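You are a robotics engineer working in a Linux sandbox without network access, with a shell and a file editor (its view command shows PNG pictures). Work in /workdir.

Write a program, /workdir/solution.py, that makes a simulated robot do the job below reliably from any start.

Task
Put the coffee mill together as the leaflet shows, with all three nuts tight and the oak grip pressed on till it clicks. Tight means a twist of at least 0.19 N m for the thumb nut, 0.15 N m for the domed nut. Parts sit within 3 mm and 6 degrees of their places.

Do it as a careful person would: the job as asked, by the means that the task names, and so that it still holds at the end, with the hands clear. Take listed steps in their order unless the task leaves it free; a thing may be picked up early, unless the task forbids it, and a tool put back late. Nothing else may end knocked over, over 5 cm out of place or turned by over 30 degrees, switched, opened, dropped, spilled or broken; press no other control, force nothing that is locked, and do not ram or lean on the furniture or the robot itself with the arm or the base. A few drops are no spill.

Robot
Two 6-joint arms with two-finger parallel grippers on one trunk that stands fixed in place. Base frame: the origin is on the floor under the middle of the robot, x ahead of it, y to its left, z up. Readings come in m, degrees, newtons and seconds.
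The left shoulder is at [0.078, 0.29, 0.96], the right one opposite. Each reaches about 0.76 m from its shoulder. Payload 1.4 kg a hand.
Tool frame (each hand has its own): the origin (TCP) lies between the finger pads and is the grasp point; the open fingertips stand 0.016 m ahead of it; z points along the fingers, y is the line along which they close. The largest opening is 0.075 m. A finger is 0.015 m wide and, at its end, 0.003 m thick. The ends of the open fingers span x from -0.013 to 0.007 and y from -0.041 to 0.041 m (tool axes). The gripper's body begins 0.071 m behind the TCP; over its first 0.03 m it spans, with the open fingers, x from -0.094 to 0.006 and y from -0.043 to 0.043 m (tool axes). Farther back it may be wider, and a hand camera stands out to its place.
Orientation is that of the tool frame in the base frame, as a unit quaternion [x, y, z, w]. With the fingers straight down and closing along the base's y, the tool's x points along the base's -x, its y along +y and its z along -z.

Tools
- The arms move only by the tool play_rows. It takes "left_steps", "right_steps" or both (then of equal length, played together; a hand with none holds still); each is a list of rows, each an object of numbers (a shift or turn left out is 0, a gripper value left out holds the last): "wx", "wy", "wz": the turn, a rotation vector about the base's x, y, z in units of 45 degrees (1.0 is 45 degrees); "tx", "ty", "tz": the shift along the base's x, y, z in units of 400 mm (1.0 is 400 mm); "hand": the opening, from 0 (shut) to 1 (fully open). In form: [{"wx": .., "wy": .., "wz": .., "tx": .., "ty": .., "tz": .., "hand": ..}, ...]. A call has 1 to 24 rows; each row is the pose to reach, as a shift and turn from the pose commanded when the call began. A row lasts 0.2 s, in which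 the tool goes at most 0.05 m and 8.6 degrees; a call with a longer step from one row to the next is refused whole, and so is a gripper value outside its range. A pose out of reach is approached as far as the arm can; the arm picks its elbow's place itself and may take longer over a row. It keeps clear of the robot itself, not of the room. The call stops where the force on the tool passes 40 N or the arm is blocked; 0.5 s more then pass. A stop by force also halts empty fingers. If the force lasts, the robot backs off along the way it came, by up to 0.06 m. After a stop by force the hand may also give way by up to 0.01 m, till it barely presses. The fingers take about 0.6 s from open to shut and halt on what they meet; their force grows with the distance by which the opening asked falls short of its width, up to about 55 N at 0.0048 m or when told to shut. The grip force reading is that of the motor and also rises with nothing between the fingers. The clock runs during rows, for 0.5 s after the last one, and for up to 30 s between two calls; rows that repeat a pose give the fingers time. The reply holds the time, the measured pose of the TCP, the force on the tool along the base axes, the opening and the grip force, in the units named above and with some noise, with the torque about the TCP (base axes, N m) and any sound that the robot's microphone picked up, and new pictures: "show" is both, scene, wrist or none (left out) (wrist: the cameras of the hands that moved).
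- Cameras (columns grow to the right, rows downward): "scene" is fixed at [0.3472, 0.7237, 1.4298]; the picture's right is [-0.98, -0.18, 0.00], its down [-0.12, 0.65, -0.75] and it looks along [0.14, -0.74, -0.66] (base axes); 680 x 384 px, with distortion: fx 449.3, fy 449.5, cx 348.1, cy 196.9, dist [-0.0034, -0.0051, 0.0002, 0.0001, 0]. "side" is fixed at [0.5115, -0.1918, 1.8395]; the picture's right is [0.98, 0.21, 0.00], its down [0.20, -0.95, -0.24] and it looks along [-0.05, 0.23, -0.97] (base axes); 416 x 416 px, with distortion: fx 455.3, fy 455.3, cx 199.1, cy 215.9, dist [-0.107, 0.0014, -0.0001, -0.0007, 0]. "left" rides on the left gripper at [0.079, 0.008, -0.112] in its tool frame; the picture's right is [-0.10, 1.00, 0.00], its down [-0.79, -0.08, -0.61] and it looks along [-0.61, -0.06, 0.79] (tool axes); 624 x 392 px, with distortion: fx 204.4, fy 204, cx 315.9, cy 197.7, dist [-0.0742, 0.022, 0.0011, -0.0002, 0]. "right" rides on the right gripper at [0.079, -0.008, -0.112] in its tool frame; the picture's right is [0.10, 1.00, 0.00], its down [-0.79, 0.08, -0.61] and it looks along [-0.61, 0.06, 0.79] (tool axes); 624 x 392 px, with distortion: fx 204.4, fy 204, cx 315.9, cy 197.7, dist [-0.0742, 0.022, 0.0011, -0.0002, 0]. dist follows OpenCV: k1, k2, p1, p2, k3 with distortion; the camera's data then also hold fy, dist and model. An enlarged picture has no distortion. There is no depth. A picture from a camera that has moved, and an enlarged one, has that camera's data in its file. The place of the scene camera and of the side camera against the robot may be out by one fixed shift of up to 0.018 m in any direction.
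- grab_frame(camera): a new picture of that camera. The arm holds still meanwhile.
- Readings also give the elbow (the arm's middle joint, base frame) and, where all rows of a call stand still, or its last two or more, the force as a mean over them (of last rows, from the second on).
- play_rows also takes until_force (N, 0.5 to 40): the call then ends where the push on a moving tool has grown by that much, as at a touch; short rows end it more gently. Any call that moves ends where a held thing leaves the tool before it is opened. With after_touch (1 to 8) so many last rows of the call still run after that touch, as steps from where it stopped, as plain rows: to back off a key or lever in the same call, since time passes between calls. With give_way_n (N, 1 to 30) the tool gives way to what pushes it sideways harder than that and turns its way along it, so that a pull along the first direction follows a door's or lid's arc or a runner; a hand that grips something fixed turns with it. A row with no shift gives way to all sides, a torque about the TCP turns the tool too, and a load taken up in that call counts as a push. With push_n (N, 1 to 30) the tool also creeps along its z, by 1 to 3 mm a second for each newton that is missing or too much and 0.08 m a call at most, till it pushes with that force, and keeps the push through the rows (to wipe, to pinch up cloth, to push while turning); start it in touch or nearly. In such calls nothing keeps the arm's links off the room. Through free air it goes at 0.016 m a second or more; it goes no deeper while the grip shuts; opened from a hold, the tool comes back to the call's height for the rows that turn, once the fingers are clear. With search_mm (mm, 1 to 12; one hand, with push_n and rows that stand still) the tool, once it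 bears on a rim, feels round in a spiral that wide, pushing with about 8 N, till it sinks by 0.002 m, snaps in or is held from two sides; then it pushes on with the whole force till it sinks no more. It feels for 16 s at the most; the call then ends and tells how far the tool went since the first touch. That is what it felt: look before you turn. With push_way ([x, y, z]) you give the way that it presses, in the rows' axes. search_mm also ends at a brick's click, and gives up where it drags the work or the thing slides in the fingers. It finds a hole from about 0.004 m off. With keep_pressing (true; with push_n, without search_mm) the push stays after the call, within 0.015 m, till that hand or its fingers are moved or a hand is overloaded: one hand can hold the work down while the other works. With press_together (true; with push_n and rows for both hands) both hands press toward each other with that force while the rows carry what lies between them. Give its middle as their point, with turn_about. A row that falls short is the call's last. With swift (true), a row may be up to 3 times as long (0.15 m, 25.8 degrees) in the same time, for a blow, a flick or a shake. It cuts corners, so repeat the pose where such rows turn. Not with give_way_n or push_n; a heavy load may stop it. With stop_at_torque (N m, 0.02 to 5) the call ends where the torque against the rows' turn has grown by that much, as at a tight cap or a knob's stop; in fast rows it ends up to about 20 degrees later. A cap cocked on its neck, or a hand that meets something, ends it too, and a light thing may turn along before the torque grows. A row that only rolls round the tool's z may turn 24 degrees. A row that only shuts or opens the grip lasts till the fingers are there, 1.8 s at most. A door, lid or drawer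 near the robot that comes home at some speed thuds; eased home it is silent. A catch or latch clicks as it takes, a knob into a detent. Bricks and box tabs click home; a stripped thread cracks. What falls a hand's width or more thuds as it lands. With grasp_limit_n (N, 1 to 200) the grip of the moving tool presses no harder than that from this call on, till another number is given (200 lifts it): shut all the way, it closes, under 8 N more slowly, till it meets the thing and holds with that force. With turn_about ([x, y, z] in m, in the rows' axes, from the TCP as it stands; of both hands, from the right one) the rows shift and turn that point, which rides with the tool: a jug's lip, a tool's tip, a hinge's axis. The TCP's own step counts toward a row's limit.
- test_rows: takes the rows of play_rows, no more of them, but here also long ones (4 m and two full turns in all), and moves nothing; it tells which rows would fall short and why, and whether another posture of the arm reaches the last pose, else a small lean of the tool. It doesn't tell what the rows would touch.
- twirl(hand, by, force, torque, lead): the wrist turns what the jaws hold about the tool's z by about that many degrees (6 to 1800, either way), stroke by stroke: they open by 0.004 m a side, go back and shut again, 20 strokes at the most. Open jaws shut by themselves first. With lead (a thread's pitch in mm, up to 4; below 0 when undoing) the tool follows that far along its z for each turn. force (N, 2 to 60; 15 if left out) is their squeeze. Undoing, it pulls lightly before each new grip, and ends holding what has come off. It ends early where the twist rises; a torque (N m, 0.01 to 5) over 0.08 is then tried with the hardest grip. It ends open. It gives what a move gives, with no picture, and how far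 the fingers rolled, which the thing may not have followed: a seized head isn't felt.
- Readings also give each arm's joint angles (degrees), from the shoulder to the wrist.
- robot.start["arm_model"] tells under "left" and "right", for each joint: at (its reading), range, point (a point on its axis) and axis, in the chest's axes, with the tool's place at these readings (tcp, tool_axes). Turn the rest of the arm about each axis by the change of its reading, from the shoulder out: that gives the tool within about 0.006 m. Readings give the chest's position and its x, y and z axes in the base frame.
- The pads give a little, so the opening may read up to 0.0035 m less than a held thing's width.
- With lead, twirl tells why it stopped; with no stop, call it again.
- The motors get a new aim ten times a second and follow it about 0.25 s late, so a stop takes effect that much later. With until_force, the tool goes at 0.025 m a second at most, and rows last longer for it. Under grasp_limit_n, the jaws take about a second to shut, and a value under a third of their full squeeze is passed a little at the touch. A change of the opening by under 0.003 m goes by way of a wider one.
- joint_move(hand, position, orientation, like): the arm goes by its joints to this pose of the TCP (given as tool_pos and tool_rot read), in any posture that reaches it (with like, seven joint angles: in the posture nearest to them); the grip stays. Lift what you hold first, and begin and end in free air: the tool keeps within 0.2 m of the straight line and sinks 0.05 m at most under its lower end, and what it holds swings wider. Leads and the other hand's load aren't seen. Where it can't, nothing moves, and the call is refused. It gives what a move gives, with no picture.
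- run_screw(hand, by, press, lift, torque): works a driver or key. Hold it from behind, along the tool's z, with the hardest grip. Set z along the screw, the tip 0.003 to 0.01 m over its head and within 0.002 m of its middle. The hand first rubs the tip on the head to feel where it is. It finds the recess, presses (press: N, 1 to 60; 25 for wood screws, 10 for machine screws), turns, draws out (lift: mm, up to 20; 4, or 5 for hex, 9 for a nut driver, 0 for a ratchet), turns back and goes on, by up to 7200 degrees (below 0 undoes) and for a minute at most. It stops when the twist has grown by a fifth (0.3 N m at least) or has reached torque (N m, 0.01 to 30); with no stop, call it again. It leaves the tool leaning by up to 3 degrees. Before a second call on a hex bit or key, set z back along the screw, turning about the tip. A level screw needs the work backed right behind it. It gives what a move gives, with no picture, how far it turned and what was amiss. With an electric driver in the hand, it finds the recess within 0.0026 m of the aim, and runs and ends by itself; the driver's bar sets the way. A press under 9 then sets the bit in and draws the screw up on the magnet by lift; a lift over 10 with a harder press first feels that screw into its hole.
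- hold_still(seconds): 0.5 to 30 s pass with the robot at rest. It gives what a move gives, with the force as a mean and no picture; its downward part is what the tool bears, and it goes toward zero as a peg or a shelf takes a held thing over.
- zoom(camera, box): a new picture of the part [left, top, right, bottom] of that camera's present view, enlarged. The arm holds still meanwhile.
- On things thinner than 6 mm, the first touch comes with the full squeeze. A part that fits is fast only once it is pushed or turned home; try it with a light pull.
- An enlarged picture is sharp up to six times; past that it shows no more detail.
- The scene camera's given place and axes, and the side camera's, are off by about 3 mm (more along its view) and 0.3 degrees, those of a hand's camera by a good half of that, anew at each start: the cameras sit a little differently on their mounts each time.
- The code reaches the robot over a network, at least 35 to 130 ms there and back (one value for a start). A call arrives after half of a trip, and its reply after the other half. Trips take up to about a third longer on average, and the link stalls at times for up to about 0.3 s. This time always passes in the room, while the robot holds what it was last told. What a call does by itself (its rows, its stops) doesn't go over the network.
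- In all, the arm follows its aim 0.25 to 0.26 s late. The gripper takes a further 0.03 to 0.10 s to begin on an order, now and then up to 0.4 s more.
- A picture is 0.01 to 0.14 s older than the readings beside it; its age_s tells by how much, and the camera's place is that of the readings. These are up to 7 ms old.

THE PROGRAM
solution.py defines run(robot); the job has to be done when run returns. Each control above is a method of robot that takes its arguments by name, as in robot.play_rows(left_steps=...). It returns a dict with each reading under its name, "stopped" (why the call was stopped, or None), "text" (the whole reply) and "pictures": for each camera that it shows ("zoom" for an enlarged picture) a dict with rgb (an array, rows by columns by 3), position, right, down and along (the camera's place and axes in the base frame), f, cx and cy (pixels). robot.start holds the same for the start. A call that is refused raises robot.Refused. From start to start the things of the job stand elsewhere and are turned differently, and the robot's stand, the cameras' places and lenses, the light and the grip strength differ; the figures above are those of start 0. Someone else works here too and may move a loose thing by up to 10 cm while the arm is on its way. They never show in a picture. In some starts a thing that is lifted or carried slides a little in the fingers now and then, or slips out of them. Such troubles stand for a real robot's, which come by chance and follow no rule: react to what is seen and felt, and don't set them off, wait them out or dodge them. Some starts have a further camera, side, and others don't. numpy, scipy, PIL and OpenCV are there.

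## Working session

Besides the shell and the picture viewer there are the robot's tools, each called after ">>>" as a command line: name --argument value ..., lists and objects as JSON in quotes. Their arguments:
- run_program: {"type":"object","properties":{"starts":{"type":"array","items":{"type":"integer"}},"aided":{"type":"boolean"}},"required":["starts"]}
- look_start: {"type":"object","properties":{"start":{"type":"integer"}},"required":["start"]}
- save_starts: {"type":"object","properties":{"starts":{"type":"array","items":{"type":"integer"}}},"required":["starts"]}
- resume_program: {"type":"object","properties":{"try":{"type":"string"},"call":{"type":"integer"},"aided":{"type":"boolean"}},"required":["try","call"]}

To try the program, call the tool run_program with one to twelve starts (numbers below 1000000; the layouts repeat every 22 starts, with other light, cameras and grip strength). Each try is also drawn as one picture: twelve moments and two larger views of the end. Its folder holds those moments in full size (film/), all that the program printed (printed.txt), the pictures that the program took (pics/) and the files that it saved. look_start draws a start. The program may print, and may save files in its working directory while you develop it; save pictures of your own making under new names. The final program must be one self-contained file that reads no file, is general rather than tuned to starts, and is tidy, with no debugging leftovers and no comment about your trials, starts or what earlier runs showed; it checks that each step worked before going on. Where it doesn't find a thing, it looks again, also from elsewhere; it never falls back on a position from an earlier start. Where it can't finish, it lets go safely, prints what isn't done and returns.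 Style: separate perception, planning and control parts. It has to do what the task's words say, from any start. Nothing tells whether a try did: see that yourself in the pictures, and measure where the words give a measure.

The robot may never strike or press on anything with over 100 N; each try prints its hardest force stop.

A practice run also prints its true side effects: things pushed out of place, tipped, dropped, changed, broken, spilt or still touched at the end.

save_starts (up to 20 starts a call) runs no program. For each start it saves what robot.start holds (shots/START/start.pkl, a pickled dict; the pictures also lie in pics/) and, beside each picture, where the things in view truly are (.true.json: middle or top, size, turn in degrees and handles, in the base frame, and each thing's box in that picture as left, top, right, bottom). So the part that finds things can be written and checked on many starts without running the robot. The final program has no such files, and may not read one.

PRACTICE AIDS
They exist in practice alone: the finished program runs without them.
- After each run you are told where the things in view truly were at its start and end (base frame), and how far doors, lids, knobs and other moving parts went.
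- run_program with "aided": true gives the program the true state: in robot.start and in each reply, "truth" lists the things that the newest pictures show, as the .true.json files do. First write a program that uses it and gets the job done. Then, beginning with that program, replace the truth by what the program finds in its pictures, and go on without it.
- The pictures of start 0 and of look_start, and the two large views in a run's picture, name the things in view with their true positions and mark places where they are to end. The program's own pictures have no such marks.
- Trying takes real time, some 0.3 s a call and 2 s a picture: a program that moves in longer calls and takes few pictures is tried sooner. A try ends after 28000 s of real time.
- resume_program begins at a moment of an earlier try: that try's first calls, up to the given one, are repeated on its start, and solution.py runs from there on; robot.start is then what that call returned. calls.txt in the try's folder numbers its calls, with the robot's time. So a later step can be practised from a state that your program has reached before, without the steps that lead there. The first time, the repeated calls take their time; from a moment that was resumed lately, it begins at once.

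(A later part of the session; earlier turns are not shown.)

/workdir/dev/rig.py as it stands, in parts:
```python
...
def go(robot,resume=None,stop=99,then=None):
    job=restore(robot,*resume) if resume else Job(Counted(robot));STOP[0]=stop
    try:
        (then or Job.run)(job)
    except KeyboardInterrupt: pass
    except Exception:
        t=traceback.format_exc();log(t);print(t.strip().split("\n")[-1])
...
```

```bash
cd /workdir; grep CHECKPOINT runs/041_start168/log.txt | tail -12; grep CHECKPOINT runs/041_start154/log.txt | tail -12; sed -n 312,345p src/i_skills.py; cat src/h_arm.py
```

```text
706 CHECKPOINT 706 done 10 cpu 160 wall 2616
735 CHECKPOINT 735 done 10 cpu 162 wall 2675
882 CHECKPOINT 882 done 11 cpu 168 wall 3149
890 CHECKPOINT 890 done 11 cpu 169 wall 3164
934 CHECKPOINT 934 done 12 cpu 175 wall 3279
962 CHECKPOINT 962 done 13 cpu 178 wall 3344
1006 CHECKPOINT 1006 done 14 cpu 182 wall 3448
1035 CHECKPOINT 1035 done 15 cpu 185 wall 3531
1061 CHECKPOINT 1061 done 15 cpu 187 wall 3591
1405 CHECKPOINT 1405 done 15 cpu 203 wall 5387
1405 CHECKPOINT 1405 done 15 cpu 203 wall 5387
1474 CHECKPOINT 1474 done 16 cpu 211 wall 5702
814 CHECKPOINT 814 done 15 cpu 167 wall 2774
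823 CHECKPOINT 823 done 15 cpu 167 wall 2792
866 CHECKPOINT 866 done 15 cpu 173 wall 2893
972 CHECKPOINT 972 done 16 cpu 184 wall 3450
1030 CHECKPOINT 1030 done 16 cpu 198 wall 3666
1068 CHECKPOINT 1068 done 16 cpu 207 wall 3781
1174 CHECKPOINT 1174 done 16 cpu 227 wall 4154
1177 CHECKPOINT 1177 done 16 cpu 230 wall 4165
1180 CHECKPOINT 1180 done 16 cpu 232 wall 4176
1183 CHECKPOINT 1183 done 16 cpu 235 wall 4185
1186 CHECKPOINT 1186 done 16 cpu 238 wall 4192
1189 CHECKPOINT 1189 done 16 cpu 240 wall 4201
    def insert(self, move, seat):
        """Thread the load through its gates and leave it where it comes to rest."""
        arm, thing, box = move.arm, move.thing, self.scene.box
        place, arm.clicks = box.pose.inv() @ move.end, 0
        over = Pose([*place.p[:2], seat.over + 0.014], place.R)
        self.reach(arm, box.pose @ over @ arm.hold.inv())
        self.watch_mill(arm, 3)
        self.check_load(arm, at_mill=True)
        slid, through = move.grasp.tool.step_to(arm.hold.inv()), Pose([*place.p[:2], max(seat.gates[-1] - 0.006, seat.rest + 0.002)], place.R)
        if norm(slid[:3]) > 6 * MM or norm(slid[3:]) > 8 * DEG:
            log('SLID', slid / np.repeat([MM, DEG], 3))
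            if rate(arm, box.pose @ through @ arm.hold.inv(), move.grasp.width + 8 * MM, self.planner.relief(thing)) == NEVER:
                raise Trouble(f"the {thing.kind.name} has slid in the fingers")
        arm.line(box.pose @ over.moved(-0.006 * UP) @ arm.hold.inv(), pace=0.004)
        if seat.over > seat.gates[0]:
            self.align(arm, over.moved(-0.006 * UP), 1.5 * MM)
        for gate in seat.gates:
            self.thread(arm, place, gate, seat)
        self.sink(arm, box.pose.local((arm.wanted @ arm.hold).p)[2] - seat.rest + 0.003, 0.005)
        status(arm, f'home {(self.height(thing) - seat.rest) / MM:.1f}')
        if thing.kind is GRIP:
            self.press(arm, seat)
        self.let_go(arm, thing, move.grasp.width + 8 * MM)
        if seat not in self.scene.seated:
            self.confirm(arm, thing, seat, place)

    def confirm(self, arm, thing, seat, place):
        """Check that a part has come to rest in its seat."""
        thing.pose = self.scene.box.pose @ Pose([*place.p[:2], seat.rest], place.R)
        miss = self.inspect(arm, thing, place)
        if norm(miss[:2]) > (4.5 if seat.twist else 3) * MM or not -4 * MM < miss[2] < seat.rest - place.p[2] + 4 * MM:
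            raise Trouble(f"the {thing.kind.name} is not in its place")
        self.scene.seated[seat] = thing

from g_plan import *


# ======================================================================================
# Control: one arm
# ======================================================================================

class Lost(Trouble):
    """A thing is not where it was thought to be. It may have been carried on by a shift before it fell."""

    def __init__(self, thing, shift=0, how="is not where it was"):
        super().__init__(f"the {thing.kind.name} {how}")
        self.thing, self.way = thing, (thing.centre, thing.centre + shift)


def paces(step, pace):
    """How many rows a shift and turn take."""
    return int(max(norm(step[:3]), norm(step[3:]) / (170 * DEG)) / pace) + 1


class Arm:
    """Moves an arm and takes its pictures.

    The joints trail their aims by their friction, so each aim leads its goal in the way of travel."""

    FRICTION = np.array([0.23, 0.65, 0.35, 0.15, 0.22, 0.22]) * DEG
    WIDEST = 0.075
    SHORT = "out of reach"

    def __init__(self, robot, side):
        self.robot, self.side = robot, side
        self.calibration = Calibration(side, robot.start)
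        self.model = self.calibration.arm
        self.lens = robot.start["pictures"][side]
        self.load, self.hold, self.origin, self.width = None, None, None, 0.0
        self.clicks = 0
        self.read(robot.start)
        self.goal = self.aim = self.q

    def read(self, reply):
        self.reply = reply
        self.q = self.model.joints(reply)
        self.opening = reply[self.side + "_opening"]
        self.force = np.array(reply[self.side + "_force"])
        self.twist = reply[self.side + "_ft_torque"][2]
        if self.load:
            if self.opening < 0.5 * self.width:
                status(self, 'SLIPPED')
                thing, self.load = self.load, None
                self.lose_aim()
                raise Lost(thing, (self.tool @ self.hold).p - thing.pose.p)
            self.load.pose = self.tool @ self.hold

    def call(self, name, **arguments):
        try:
            reply = getattr(self.robot, name)(**arguments)
        except self.robot.Refused as refusal:
            self.lose_aim()
            raise Trouble(f"the robot refused: {refusal}") from refusal
        self.clicks += any(sound in reply["text"] for sound in ("snap", "click"))
        return reply

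    @property
    def tool(self):
        return self.calibration.tool(self.q)

    @property
    def wanted(self):
        return self.calibration.tool(self.goal)

    def station(self, degrees):
        """Joint angles that are given for the right arm, mirrored for the left."""
        return np.array(degrees) * DEG * [self.model.sign, 1, 1, 1, self.model.sign, self.model.sign]

    def between(self, a, b, pace):
        """Joint angles from a to b, in steps no longer than the pace."""
        n = max(paces(self.model.jacobian(q) @ (b - a), pace) for q in (a, (a + b) / 2, b))
        return [a + (b - a) * k / n for k in range(1, n + 1)]

    def play(self, path, opening=None, pace=0.045, rest=1, touching=False, **options):
        """Run through a list of joint goals. Returns why the robot stopped early, or None."""
        moving = np.ptp([self.goal, *path], axis=0) > 0.04 * DEG
        longest = 0.144 if options.get("swift") else 0.048
        aims, lead = [self.aim], np.zeros(6)
        for goal in path or [self.goal]:
            lead = np.sign(goal - self.goal) * self.FRICTION * moving
            if len(aims) == 1 and pace < 0.02:
                aims += self.between(self.aim, self.goal + lead, longest)
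            for q in self.between(self.goal, goal, pace):
                aims += self.between(aims[-1], q + lead, longest)
            self.goal = goal
        aims = aims[1:] + aims[-1:] * rest
        for first in range(0, len(aims), 24):
            origin, rows = self.model.forward(self.aim), []
            for self.aim in aims[first:first + 24]:
                step = origin.step_to(self.model.forward(self.aim)) / np.repeat([0.4, 45 * DEG], 3)
                rows.append(dict(zip(("tx", "ty", "tz", "wx", "wy", "wz"), step.tolist())))
                if opening is not None:
                    rows[-1]["hand"] = float(np.clip(opening / self.WIDEST, 0, 1))
            self.read(self.call("play_rows", **{self.side + "_steps": rows}, **options))
            stop = self.reply["stopped"] or (self.SHORT if self.SHORT in self.reply["text"] else None)
            if stop:
                status(self, 'STOP')
                if self.load:
                    self.wait()
                self.lose_aim()
                return stop
        if not touching:
            miss = self.q - self.goal
            self.aim = self.aim + np.where(np.abs(miss) > self.FRICTION, miss, 0.5 * miss * moving)
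            self.goal = self.q
        return None

    def wait(self):
        self.read(self.call("hold_still", seconds=1.0))

    def lose_aim(self):
        self.goal = self.aim = self.q

    def line(self, *poses, pace=0.04, **options):
        """Carry the tool along straight lines."""
        path, here = [], self.wanted
        for pose in poses:
            step = here.step_to(pose)
            n = paces(step, pace)
            path += [self.calibration.joints(here.nudged(step * k / n)) for k in range(1, n + 1)]
            here = pose
        if any(q is None for q in path):
            raise Trouble("the arm does not reach")
        return self.play(path, pace=1.1 * pace, **options)

    def settle(self, pose, within, pace):
        """Go to a pose in free air, and once or twice more if the tool comes to rest off it."""
        for _ in range(3):
            self.line(pose, pace=pace)
            if norm(self.tool.p - pose.p) < within:
                return

    def wrist_step(self, point, shift, turn):
        """The change of the wrist's joints that shifts a point sideways and turns it about the upright."""
        J = (carry(point - self.tool.p) @ self.model.jacobian(self.q))[[0, 1, 5], 3:] * [[1], [1], [0.05]]
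        return np.r_[0, 0, 0, np.linalg.solve(J.T @ J + 5e-5 * np.eye(3), J.T @ [*shift[:2], 0.05 * turn])]

    def nudge(self, point, shift, turn=0.0, **options):
        """Make a small move with the wrist, whose friction is least."""
        return self.play([self.goal + self.wrist_step(point, shift, turn)], **options)

    def grip(self, opening, force=200, touching=True):
        return self.play([], opening, touching=touching, grasp_limit_n=force)

    def view(self, picture):
        return View.of(picture, self.calibration.camera(self.q), gripper(self.tool, self.opening))

    def look(self, points=None, most=6.0):
        """A picture, enlarged to the points if there are any."""
        if points is None:
            return self.view(self.call("grab_frame", camera=self.side)["pictures"][self.side])
        size = np.array(self.lens["rgb"].shape[1::-1])
        c = self.calibration.camera(self.q).local(points)
        c = np.clip(c[:, :2] / np.maximum(c[:, 2:], 0.02), -1.6, 1.6)
        square = (c ** 2).sum(1, keepdims=True)
        k1, k2 = self.lens["dist"][:2]
        pixels = np.clip(c * (1 + k1 * square + k2 * square ** 2) * self.lens["f"] + [self.lens["cx"], self.lens["cy"]], 0, size)
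        box = size * np.clip((np.ptp(pixels, axis=0) / size).max(), 1 / most, 1)
        corner = np.clip((pixels.min(0) + pixels.max(0) - box) / 2, 0, size - box)
        return self.zoom([int(x) for x in (*corner, *(corner + box))])

    def zoom(self, box):
        return self.view(self.call("zoom", camera=self.side, box=box)["pictures"]["zoom"])
```

```bash
cd /workdir; cat dev/dd.sh; cat > solution.py <<'E'
import sys; sys.path[:0]=['/workdir/dev','/workdir/src']
from rig import *
LIMIT[:]=[8,45*60]
Arm.clicks=0
def run(robot): go(robot,('041_start168',1061))
E
(nice dev/dd.sh $(seq 0 21) > /tmp/dry_all.txt 2>&1 &)
```

```text
#!/bin/bash
# dry runs on two cores
cd /workdir/dev; a=();b=();i=0;for n in "$@"; do if ((i++%2)); then b+=($n); else a+=($n); fi; done
python dry.py ${a[@]} > /tmp/a.txt 2>&1 & python dry.py ${b[@]} > /tmp/b.txt 2>&1; wait; cat /tmp/a.txt /tmp/b.txt | grep -v "^HOVER\|^MOVE\|^BRACE" | sed 's/ 0.74\]/]/g' | cut -c1-170
```

>>> resume_program --try "041_start168" --call 1061

```text
start 168: the program ran to its end; ended at 1647 s after 48 calls; force stops 0; side effects: mill dome is still touched; mill crank is still touched; picture: runs/042_start168/film.png
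truly, at the start (base frame, m): mill box middle [0.507, 0.06, 0.816], turned -90.0 degrees; grounds drawer middle [0.347, 0.234, 0.763], turned -88.0 degrees; ring burr middle [0.526, 0.255, 0.75], turned -134.0 degrees; burr spindle middle [0.558, -0.118, 0.82], turned -93.0 degrees; copper hopper middle [0.631, 0.296, 0.76], turned -4.0 degrees; iron bridge middle [0.434, -0.25, 0.748], turned -172.0 degrees; coil spring middle [0.489, -0.109, 0.748], turned 48.0 degrees; grind wheel middle [0.381, -0.096, 0.746], turned 39.0 degrees; nylon collar middle [0.667, -0.163, 0.745], turned 119.0 degrees; iron crank middle [0.378, 0.087, 0.757], turned 94.0 degrees; long brass spacer middle [0.676, 0.016, 0.761], turned -96.0 degrees; long brass spacer middle [0.346, -0.153, 0.761], turned -92.0 degrees; domed nut middle [0.305, 0.102, 0.751], turned -116.0 degrees; oak grip middle [0.693, 0.214, 0.758], turned -69.0 degrees; thumb nut middle [0.277, -0.109, 0.746], turned 158.0 degrees; thumb nut middle [0.524, -0.046, 0.746], turned -118.0 degrees
truly, at the end (base frame, m): mill box middle [0.395, 0.179, 0.816], turned -150.0 degrees; grounds drawer middle [0.385, 0.195, 0.777], turned -150.0 degrees; ring burr middle [0.397, 0.176, 0.828], turned -150.0 degrees; burr spindle middle [0.396, 0.177, 0.874], turned 67.0 degrees; copper hopper middle [0.396, 0.176, 0.848], turned -49.0 degrees; iron bridge middle [0.397, 0.177, 0.878], turned -150.0 degrees; coil spring middle [0.397, 0.177, 0.894], turned 89.0 degrees; grind wheel middle [0.397, 0.177, 0.908], turned 67.0 degrees; nylon collar middle [0.397, 0.177, 0.919], turned 127.0 degrees; iron crank middle [0.38, 0.137, 0.937], turned -114.0 degrees; long brass spacer middle [0.35, 0.15, 0.849], turned -101.0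 degrees; long brass spacer middle [0.443, 0.203, 0.849], turned -34.0 degrees; domed nut middle [0.396, 0.177, 0.951], turned -176.0 degrees; oak grip middle [0.693, 0.214, 0.758], turned -69.0 degrees; thumb nut middle [0.443, 0.204, 0.888], turned 176.0 degrees; thumb nut middle [0.349, 0.15, 0.888], turned -112.0 degrees
```

```bash
cd /workdir; cat runs/042_start168/printed.txt; tail -40 runs/042_start168/log.txt | cut -c1-220; cat /tmp/dry_all.txt | grep -i "trouble\|error\|stopp\|together" | sort | uniq -c | head -20
```

```text
1061 CHECKPOINT 1061 done 15 cpu 2 wall 2419
1061 HOVER left [  80.69 -119.31]
1062   travel: t1547 short [0. 0. 0. 0. 0. 0.] F [-2.  0. -1.] open 74.5  
1063   travel: t1550 short [0. 0. 0. 0. 0. 0.] F [-1. -1.  0.] open 36.3  
1064   see box q0.85 n898 d [ 0.2 -0.8  0.1  0.1  0.1 -0.3]
1066   see box q0.86 n829 d [ 0.3  0.4  0.2  0.1 -0.  -0. ]
1066   see crank q0.81 n117 d [ 0.1 -0.6 -0.5  0.  -0.3 -0. ]
1066 BRACE 0.17 [0.35 0.11 0.93] [ 0.56  0.79 -0.24] [-0.78  0.4  -0.49] [  80.69 -119.31]
1069   travel: t1563 short [0. 0. 0. 0. 0. 0.] F [-1. -1. -0.] open 0.0  
1070   see box q0.78 n687 d [-2.6 -3.   1.  -0.1 -0.4  0.1]
1073   braced: t1568 short [0. 0. 0. 0. 0. 0.] F [0. 0. 0.] open 0.0  
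1076   see box q0.83 n878 d [-1.  -2.2  0.2 -0.3 -0.2  0.2]
1076   see domed nut q0.80 n74 d [ 0.1 -0.   0.5  0.  -0.   0. ]
1079   wound 201.7 twist 0.03: t1580 short [-1.6  0.8 -0.4  0.   0.1  0. ] F [ 1. -0.  1.] open 23.8  
1082   see box q0.75 n866 d [-0.2  0.5 -0.  -0.1  0.2  0.1]
1082   see domed nut q0.54 n75 d [ 0.4 -0.2 -0.7  0.   0.1 -0. ]
1085   wound 201.0 twist 0.02: t1593 short [-0.5  1.7 -1.4  0.2 -0.2  0.3] F [ 1. -0.  2.] open 24.6  
1088   see box q0.71 n867 d [ 0.3 -0.3  0.1 -0.  -0.1 -0. ]
1088   see domed nut q0.80 n75 d [ 0.4 -0.2 -2.8  0.   0.1 -0. ]
1091   wound 198.2 twist 0.03: t1607 short [ 0.4  1.1  0.1  0.6 -0.3 -0.3] F [ 2. -1.  1.] open 23.4  
1094   see box q0.74 n866 d [ 0.2  0.1 -0.1  0.  -0.  -0. ]
1094   see domed nut q0.79 n75 d [ 0.3 -0.  -0.4  0.   0.1 -0. ]
1097   wound 197.8 twist 0.01: t1620 short [ 0.3  2.   0.4 -0.2 -0.3 -0.1] F [ 2.  1. -0.] open 24.6  
1100   see box q0.73 n855 d [-0.3  0.3  0.1  0.   0.   0.1]
1100   see domed nut q0.78 n75 d [ 0.  -0.  -0.5  0.   0.  -0. ]
1103   wound 197.4 twist 0.06: t1634 short [ 0.5  1.8  0.4  0.4 -0.3  0.2] F [ 2. -1.  0.] open 23.4  
1106   see box q0.73 n858 d [-0.1 -0.  -0.  -0.   0.  -0. ]
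1106   see domed nut q0.81 n75 d [ 0.1 -0.  -0.4  0.   0.  -0. ]
1109   wound 196.9 twist 0.0: t1647 short [ 0.4  1.4 -0.9  0.3 -0.5 -0.1] F [ 1. -1.  1.] open 24.6  
1109 WALL
     22 The mill is put together.
```

```bash
cd /workdir; sed -i 's/45\*60/20*60/' solution.py
```

```text
(no output)
```

>>> resume_program --try "041_start168" --call 1061

```text
start 168: the program ran to its end; ended at 1934 s after 199 calls; force stops 0; side effects: none; picture: runs/043_start168/film.png
truly, at the start (base frame, m): mill box middle [0.507, 0.06, 0.816], turned -90.0 degrees; grounds drawer middle [0.347, 0.234, 0.763], turned -88.0 degrees; ring burr middle [0.526, 0.255, 0.75], turned -134.0 degrees; burr spindle middle [0.558, -0.118, 0.82], turned -93.0 degrees; copper hopper middle [0.631, 0.296, 0.76], turned -4.0 degrees; iron bridge middle [0.434, -0.25, 0.748], turned -172.0 degrees; coil spring middle [0.489, -0.109, 0.748], turned 48.0 degrees; grind wheel middle [0.381, -0.096, 0.746], turned 39.0 degrees; nylon collar middle [0.667, -0.163, 0.745], turned 119.0 degrees; iron crank middle [0.378, 0.087, 0.757], turned 94.0 degrees; long brass spacer middle [0.676, 0.016, 0.761], turned -96.0 degrees; long brass spacer middle [0.346, -0.153, 0.761], turned -92.0 degrees; domed nut middle [0.305, 0.102, 0.751], turned -116.0 degrees; oak grip middle [0.693, 0.214, 0.758], turned -69.0 degrees; thumb nut middle [0.277, -0.109, 0.746], turned 158.0 degrees; thumb nut middle [0.524, -0.046, 0.746], turned -118.0 degrees
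truly, at the end (base frame, m): mill box middle [0.396, 0.179, 0.816], turned -150.0 degrees; grounds drawer middle [0.386, 0.195, 0.777], turned -150.0 degrees; ring burr middle [0.397, 0.177, 0.828], turned -150.0 degrees; burr spindle middle [0.397, 0.177, 0.874], turned 24.0 degrees; copper hopper middle [0.397, 0.176, 0.848], turned -49.0 degrees; iron bridge middle [0.397, 0.178, 0.878], turned -150.0 degrees; coil spring middle [0.397, 0.178, 0.894], turned 88.0 degrees; grind wheel middle [0.397, 0.178, 0.908], turned 67.0 degrees; nylon collar middle [0.397, 0.178, 0.919], turned 127.0 degrees; iron crank middle [0.36, 0.157, 0.942], turned -150.0 degrees; long brass spacer middle [0.35, 0.15, 0.849], turned -101.0 degrees; long brass spacer middle [0.444, 0.203, 0.849], turned -34.0 degrees; domed nut middle [0.396, 0.178, 0.947], turned -61.0 degrees; oak grip middle [0.323, 0.135, 0.955], turned -92.0 degrees; thumb nut middle [0.444, 0.204, 0.888], turned 176.0 degrees; thumb nut middle [0.35, 0.15, 0.888], turned -112.0 degrees
The mill is put together.
```

```bash
cd /workdir; tail -n +30 runs/043_start168/log.txt | grep -v "see box\|travel\|see domed" | cut -c1-170 | tail -120
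```

```text
1114   wound 196.2 twist 0.0: t1659 short [ 0.8  2.1 -0.6  0.2  0.2  0. ] F [ 2. -0.  1.] open 24.6  
1120   wound 196.0 twist 0.03: t1673 short [ 0.9  1.3  0.4  0.4  0.  -0.7] F [ 0. -0.  1.] open 23.8  
1126   wound 196.0 twist 0.01: t1688 short [-1.1  1.4 -0.1 -0.  -0.1 -0.7] F [ 1. -1.  1.] open 24.6  
1132   wound 196.0 twist 0.03: t1702 short [ 0.5  1.4 -0.3  0.2 -0.5 -0.2] F [ 1. -1.  0.] open 23.8  
1138   wound 196.0 twist 0.02: t1717 short [ 0.1  2.6 -0.1  0.  -0.3 -0.4] F [ 0. -1.  2.] open 24.6  
1144   wound 196.0 twist 0.04: t1732 short [ 0.8  2.9 -1.7  0.5  0.1 -0.1] F [ 1. -1.  2.] open 23.4  
1146   REBRACE [-1.99  2.29  6.35]
1151   STOP: t1745 short [  -1.     1.1   -0.7   -0.2   -0.7 -147.7] F [ 1. -0.  2.] open 23.4 stopped in row 6 (left hand): the torque grew by the amount asked; the comm
1151   wound 196.0 twist 0.0: t1745 short [0. 0. 0. 0. 0. 0.] F [ 1. -0.  2.] open 23.4 stopped in row 6 (left hand): the torque grew by the amount asked; the commanded p
1157   twist -0.01 lag -0.19 turned 3.00
1158   twist 0.08 lag -0.74 turned 6.00
1159   twist 0.06 lag -0.90 turned 9.00
1160   twist 0.12 lag -1.17 turned 12.00
1161   twist 0.13 lag -1.04 turned 15.00
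1162   twist 0.15 lag -1.07 turned 18.00
1163   twist 0.13 lag -1.26 turned 21.00
1164   twist 0.14 lag -1.39 turned 24.00
1165   twist 0.13 lag -1.33 turned 27.00
1166   twist 0.18 lag -1.71 turned 30.00
1167   twist 0.17 lag -1.65 turned 33.00
1168   twist 0.19 lag -1.81 turned 36.00
1169   twist 0.18 lag -1.62 turned 37.50
1170   twist 0.14 lag -1.79 turned 40.50
1171   twist 0.20 lag -1.69 turned 43.50
1172   twist 0.19 lag -1.67 turned 45.00
1173   twist 0.19 lag -1.58 turned 46.50
1174   twist 0.18 lag -1.73 turned 48.00
1175   twist 0.14 lag -2.07 turned 51.00
1176   twist 0.20 lag -2.22 turned 54.00
1177   twist 0.19 lag -2.34 turned 55.50
1178   twist 0.23 lag -2.21 turned 57.00
1179   twist 0.22 lag -2.05 turned 58.50
1180   twist 0.22 lag -2.27 turned 60.00
1181   twist 0.22 lag -2.22 turned 61.50
1182   twist 0.25 lag -2.02 turned 63.00
1183   twist 0.24 lag -2.17 turned 64.50
1184   twist 0.23 lag -2.23 turned 66.00
1185   twist 0.24 lag -2.08 turned 67.50
1186   twist 0.27 lag -2.41 turned 69.00
1187   twist 0.32 lag -2.86 turned 70.50
1188   twist 0.35 lag -2.83 turned 72.00
1191   TIGHT 196.00
1196 CHECKPOINT 1196 done 16 cpu 9 wall 916
1196 HOVER left [  80.52 -119.48]
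1199   see crank q0.90 n117 d [ 0.6  0.4 -1.1  0.5 -0.8  0.4]
1199   crank at 36.41
1208   see crank q0.84 n76 d [ 0.9  0.5 -0.4 -0.2 -0.3 -0.2]
1208   crank at -0.22
1208 MOVE oak grip 1.09 left [0.69 0.22 0.74] lean 39.89
1210   see oak grip q0.77 n72 d [ 0.1  1.2 -0.1  0.1 -0.1  0. ]
1210   colour 1.28
1212   see oak grip q0.70 n70 d [-0.3  0.1 -0.2  0.  -0.   0. ]
1212   colour 1.19
1215   off [-0.87 -0.97 -0.14]
1216   grip: t1849 short [-1.1 -0.2 -3.5  0.   0.  -0.1] F [ 1. -0. -0.] open 25.7  
1217   lift: t1851 short [0. 0. 0. 0. 0. 0.] F [ 0. -0. -1.] open 25.7  
1218   see oak grip q0.79 n61 d [ 0.5  1.7 -0.  -0.2 -0.2  0.5]
1221   see oak grip q0.77 n61 d [-0.1  0.   0.  -0.1 -0.  -0. ]
1223   see both q0.83 n100 d [ 0.1 -0.1 -0.1  0.1  0.2  0. ]
1227   see crank q0.63 n113 d [ 1.7  0.7 -1.1  0.6  1.5 -1. ]
1228   see both q0.65 n249 d [ 0.4  0.1 -0.   0.3 -0.3  0.3]
1228   pin [ 84.64  -0.19 218.31]
1228   miss [ 2.14  1.11 -2.1   0.18  0.72  0.3 ]
1229   miss [ 0.64 -0.85 -1.94 -0.36  1.04  0.08]
1230   miss [-0.02  0.33 -2.17 -0.1   1.08  0.15]
1231   gate -11.2 at [0.08 0.57]: t1870 short [-0.6  0.5  3.1 -0.5 -0.7 -0.1] F [ 0. -0.  1.] open 25.7  
1232   home -5.9: t1871 short [-1.3  0.5  2.8 -0.3 -0.5 -0.2] F [-0.  1.  1.] open 25.7  
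1233   press 196.8: t1873 short [-2.4  2.   0.1  0.  -0.2 -0.2] F [-0. -0.  2.] open 25.7  
1234   press 196.5: t1874 short [-3.6  3.1 -2.5  0.4  0.2 -0.1] F [-2. -0.  2.] open 25.7  
1235   press 195.5: t1876 short [-4.   4.1 -4.5  0.8  0.3 -0. ] F [-1. -1.  5.] open 25.7  ['heard: snap']
1238 HOVER left [  80.59 -119.41]
1242   see crank q0.90 n46 d [-0.6 -0.5 -1.1 -0.2 -0.5  0.5]
1243   see oak grip q0.00 n0 d [ 0.  0.  0. -0.  0.  0.]
1245   pin [ 86.32  13.03 230.  ]
1245   crank at 8.58
1255   see crank q0.84 n89 d [ 0.6  0.8 -0.5 -0.4 -0.6  0.2]
1256   see oak grip q0.94 n22 d [ 2.3  2.2  0.7 -1.  -0.8 -0. ]
1258   see both q0.88 n88 d [-0.5 -0.5 -0.8  0.2  0.4 -0. ]
1258   pin [ 84.86  -0.9  229.93]
1258   crank at -0.43
1258 CHECKPOINT 1258 done 17 cpu 25 wall 1121
1260 CHECKPOINT 1260 done 18 cpu 25 wall 1129
```

```bash
cd /workdir; cat > solution.py <<'E'
import sys; sys.path[:0]=['/workdir/dev','/workdir/src']
from rig import *
LIMIT[:]=[8,100*60]
def run(robot): go(robot,None)
E
```

```text
(no output)
```

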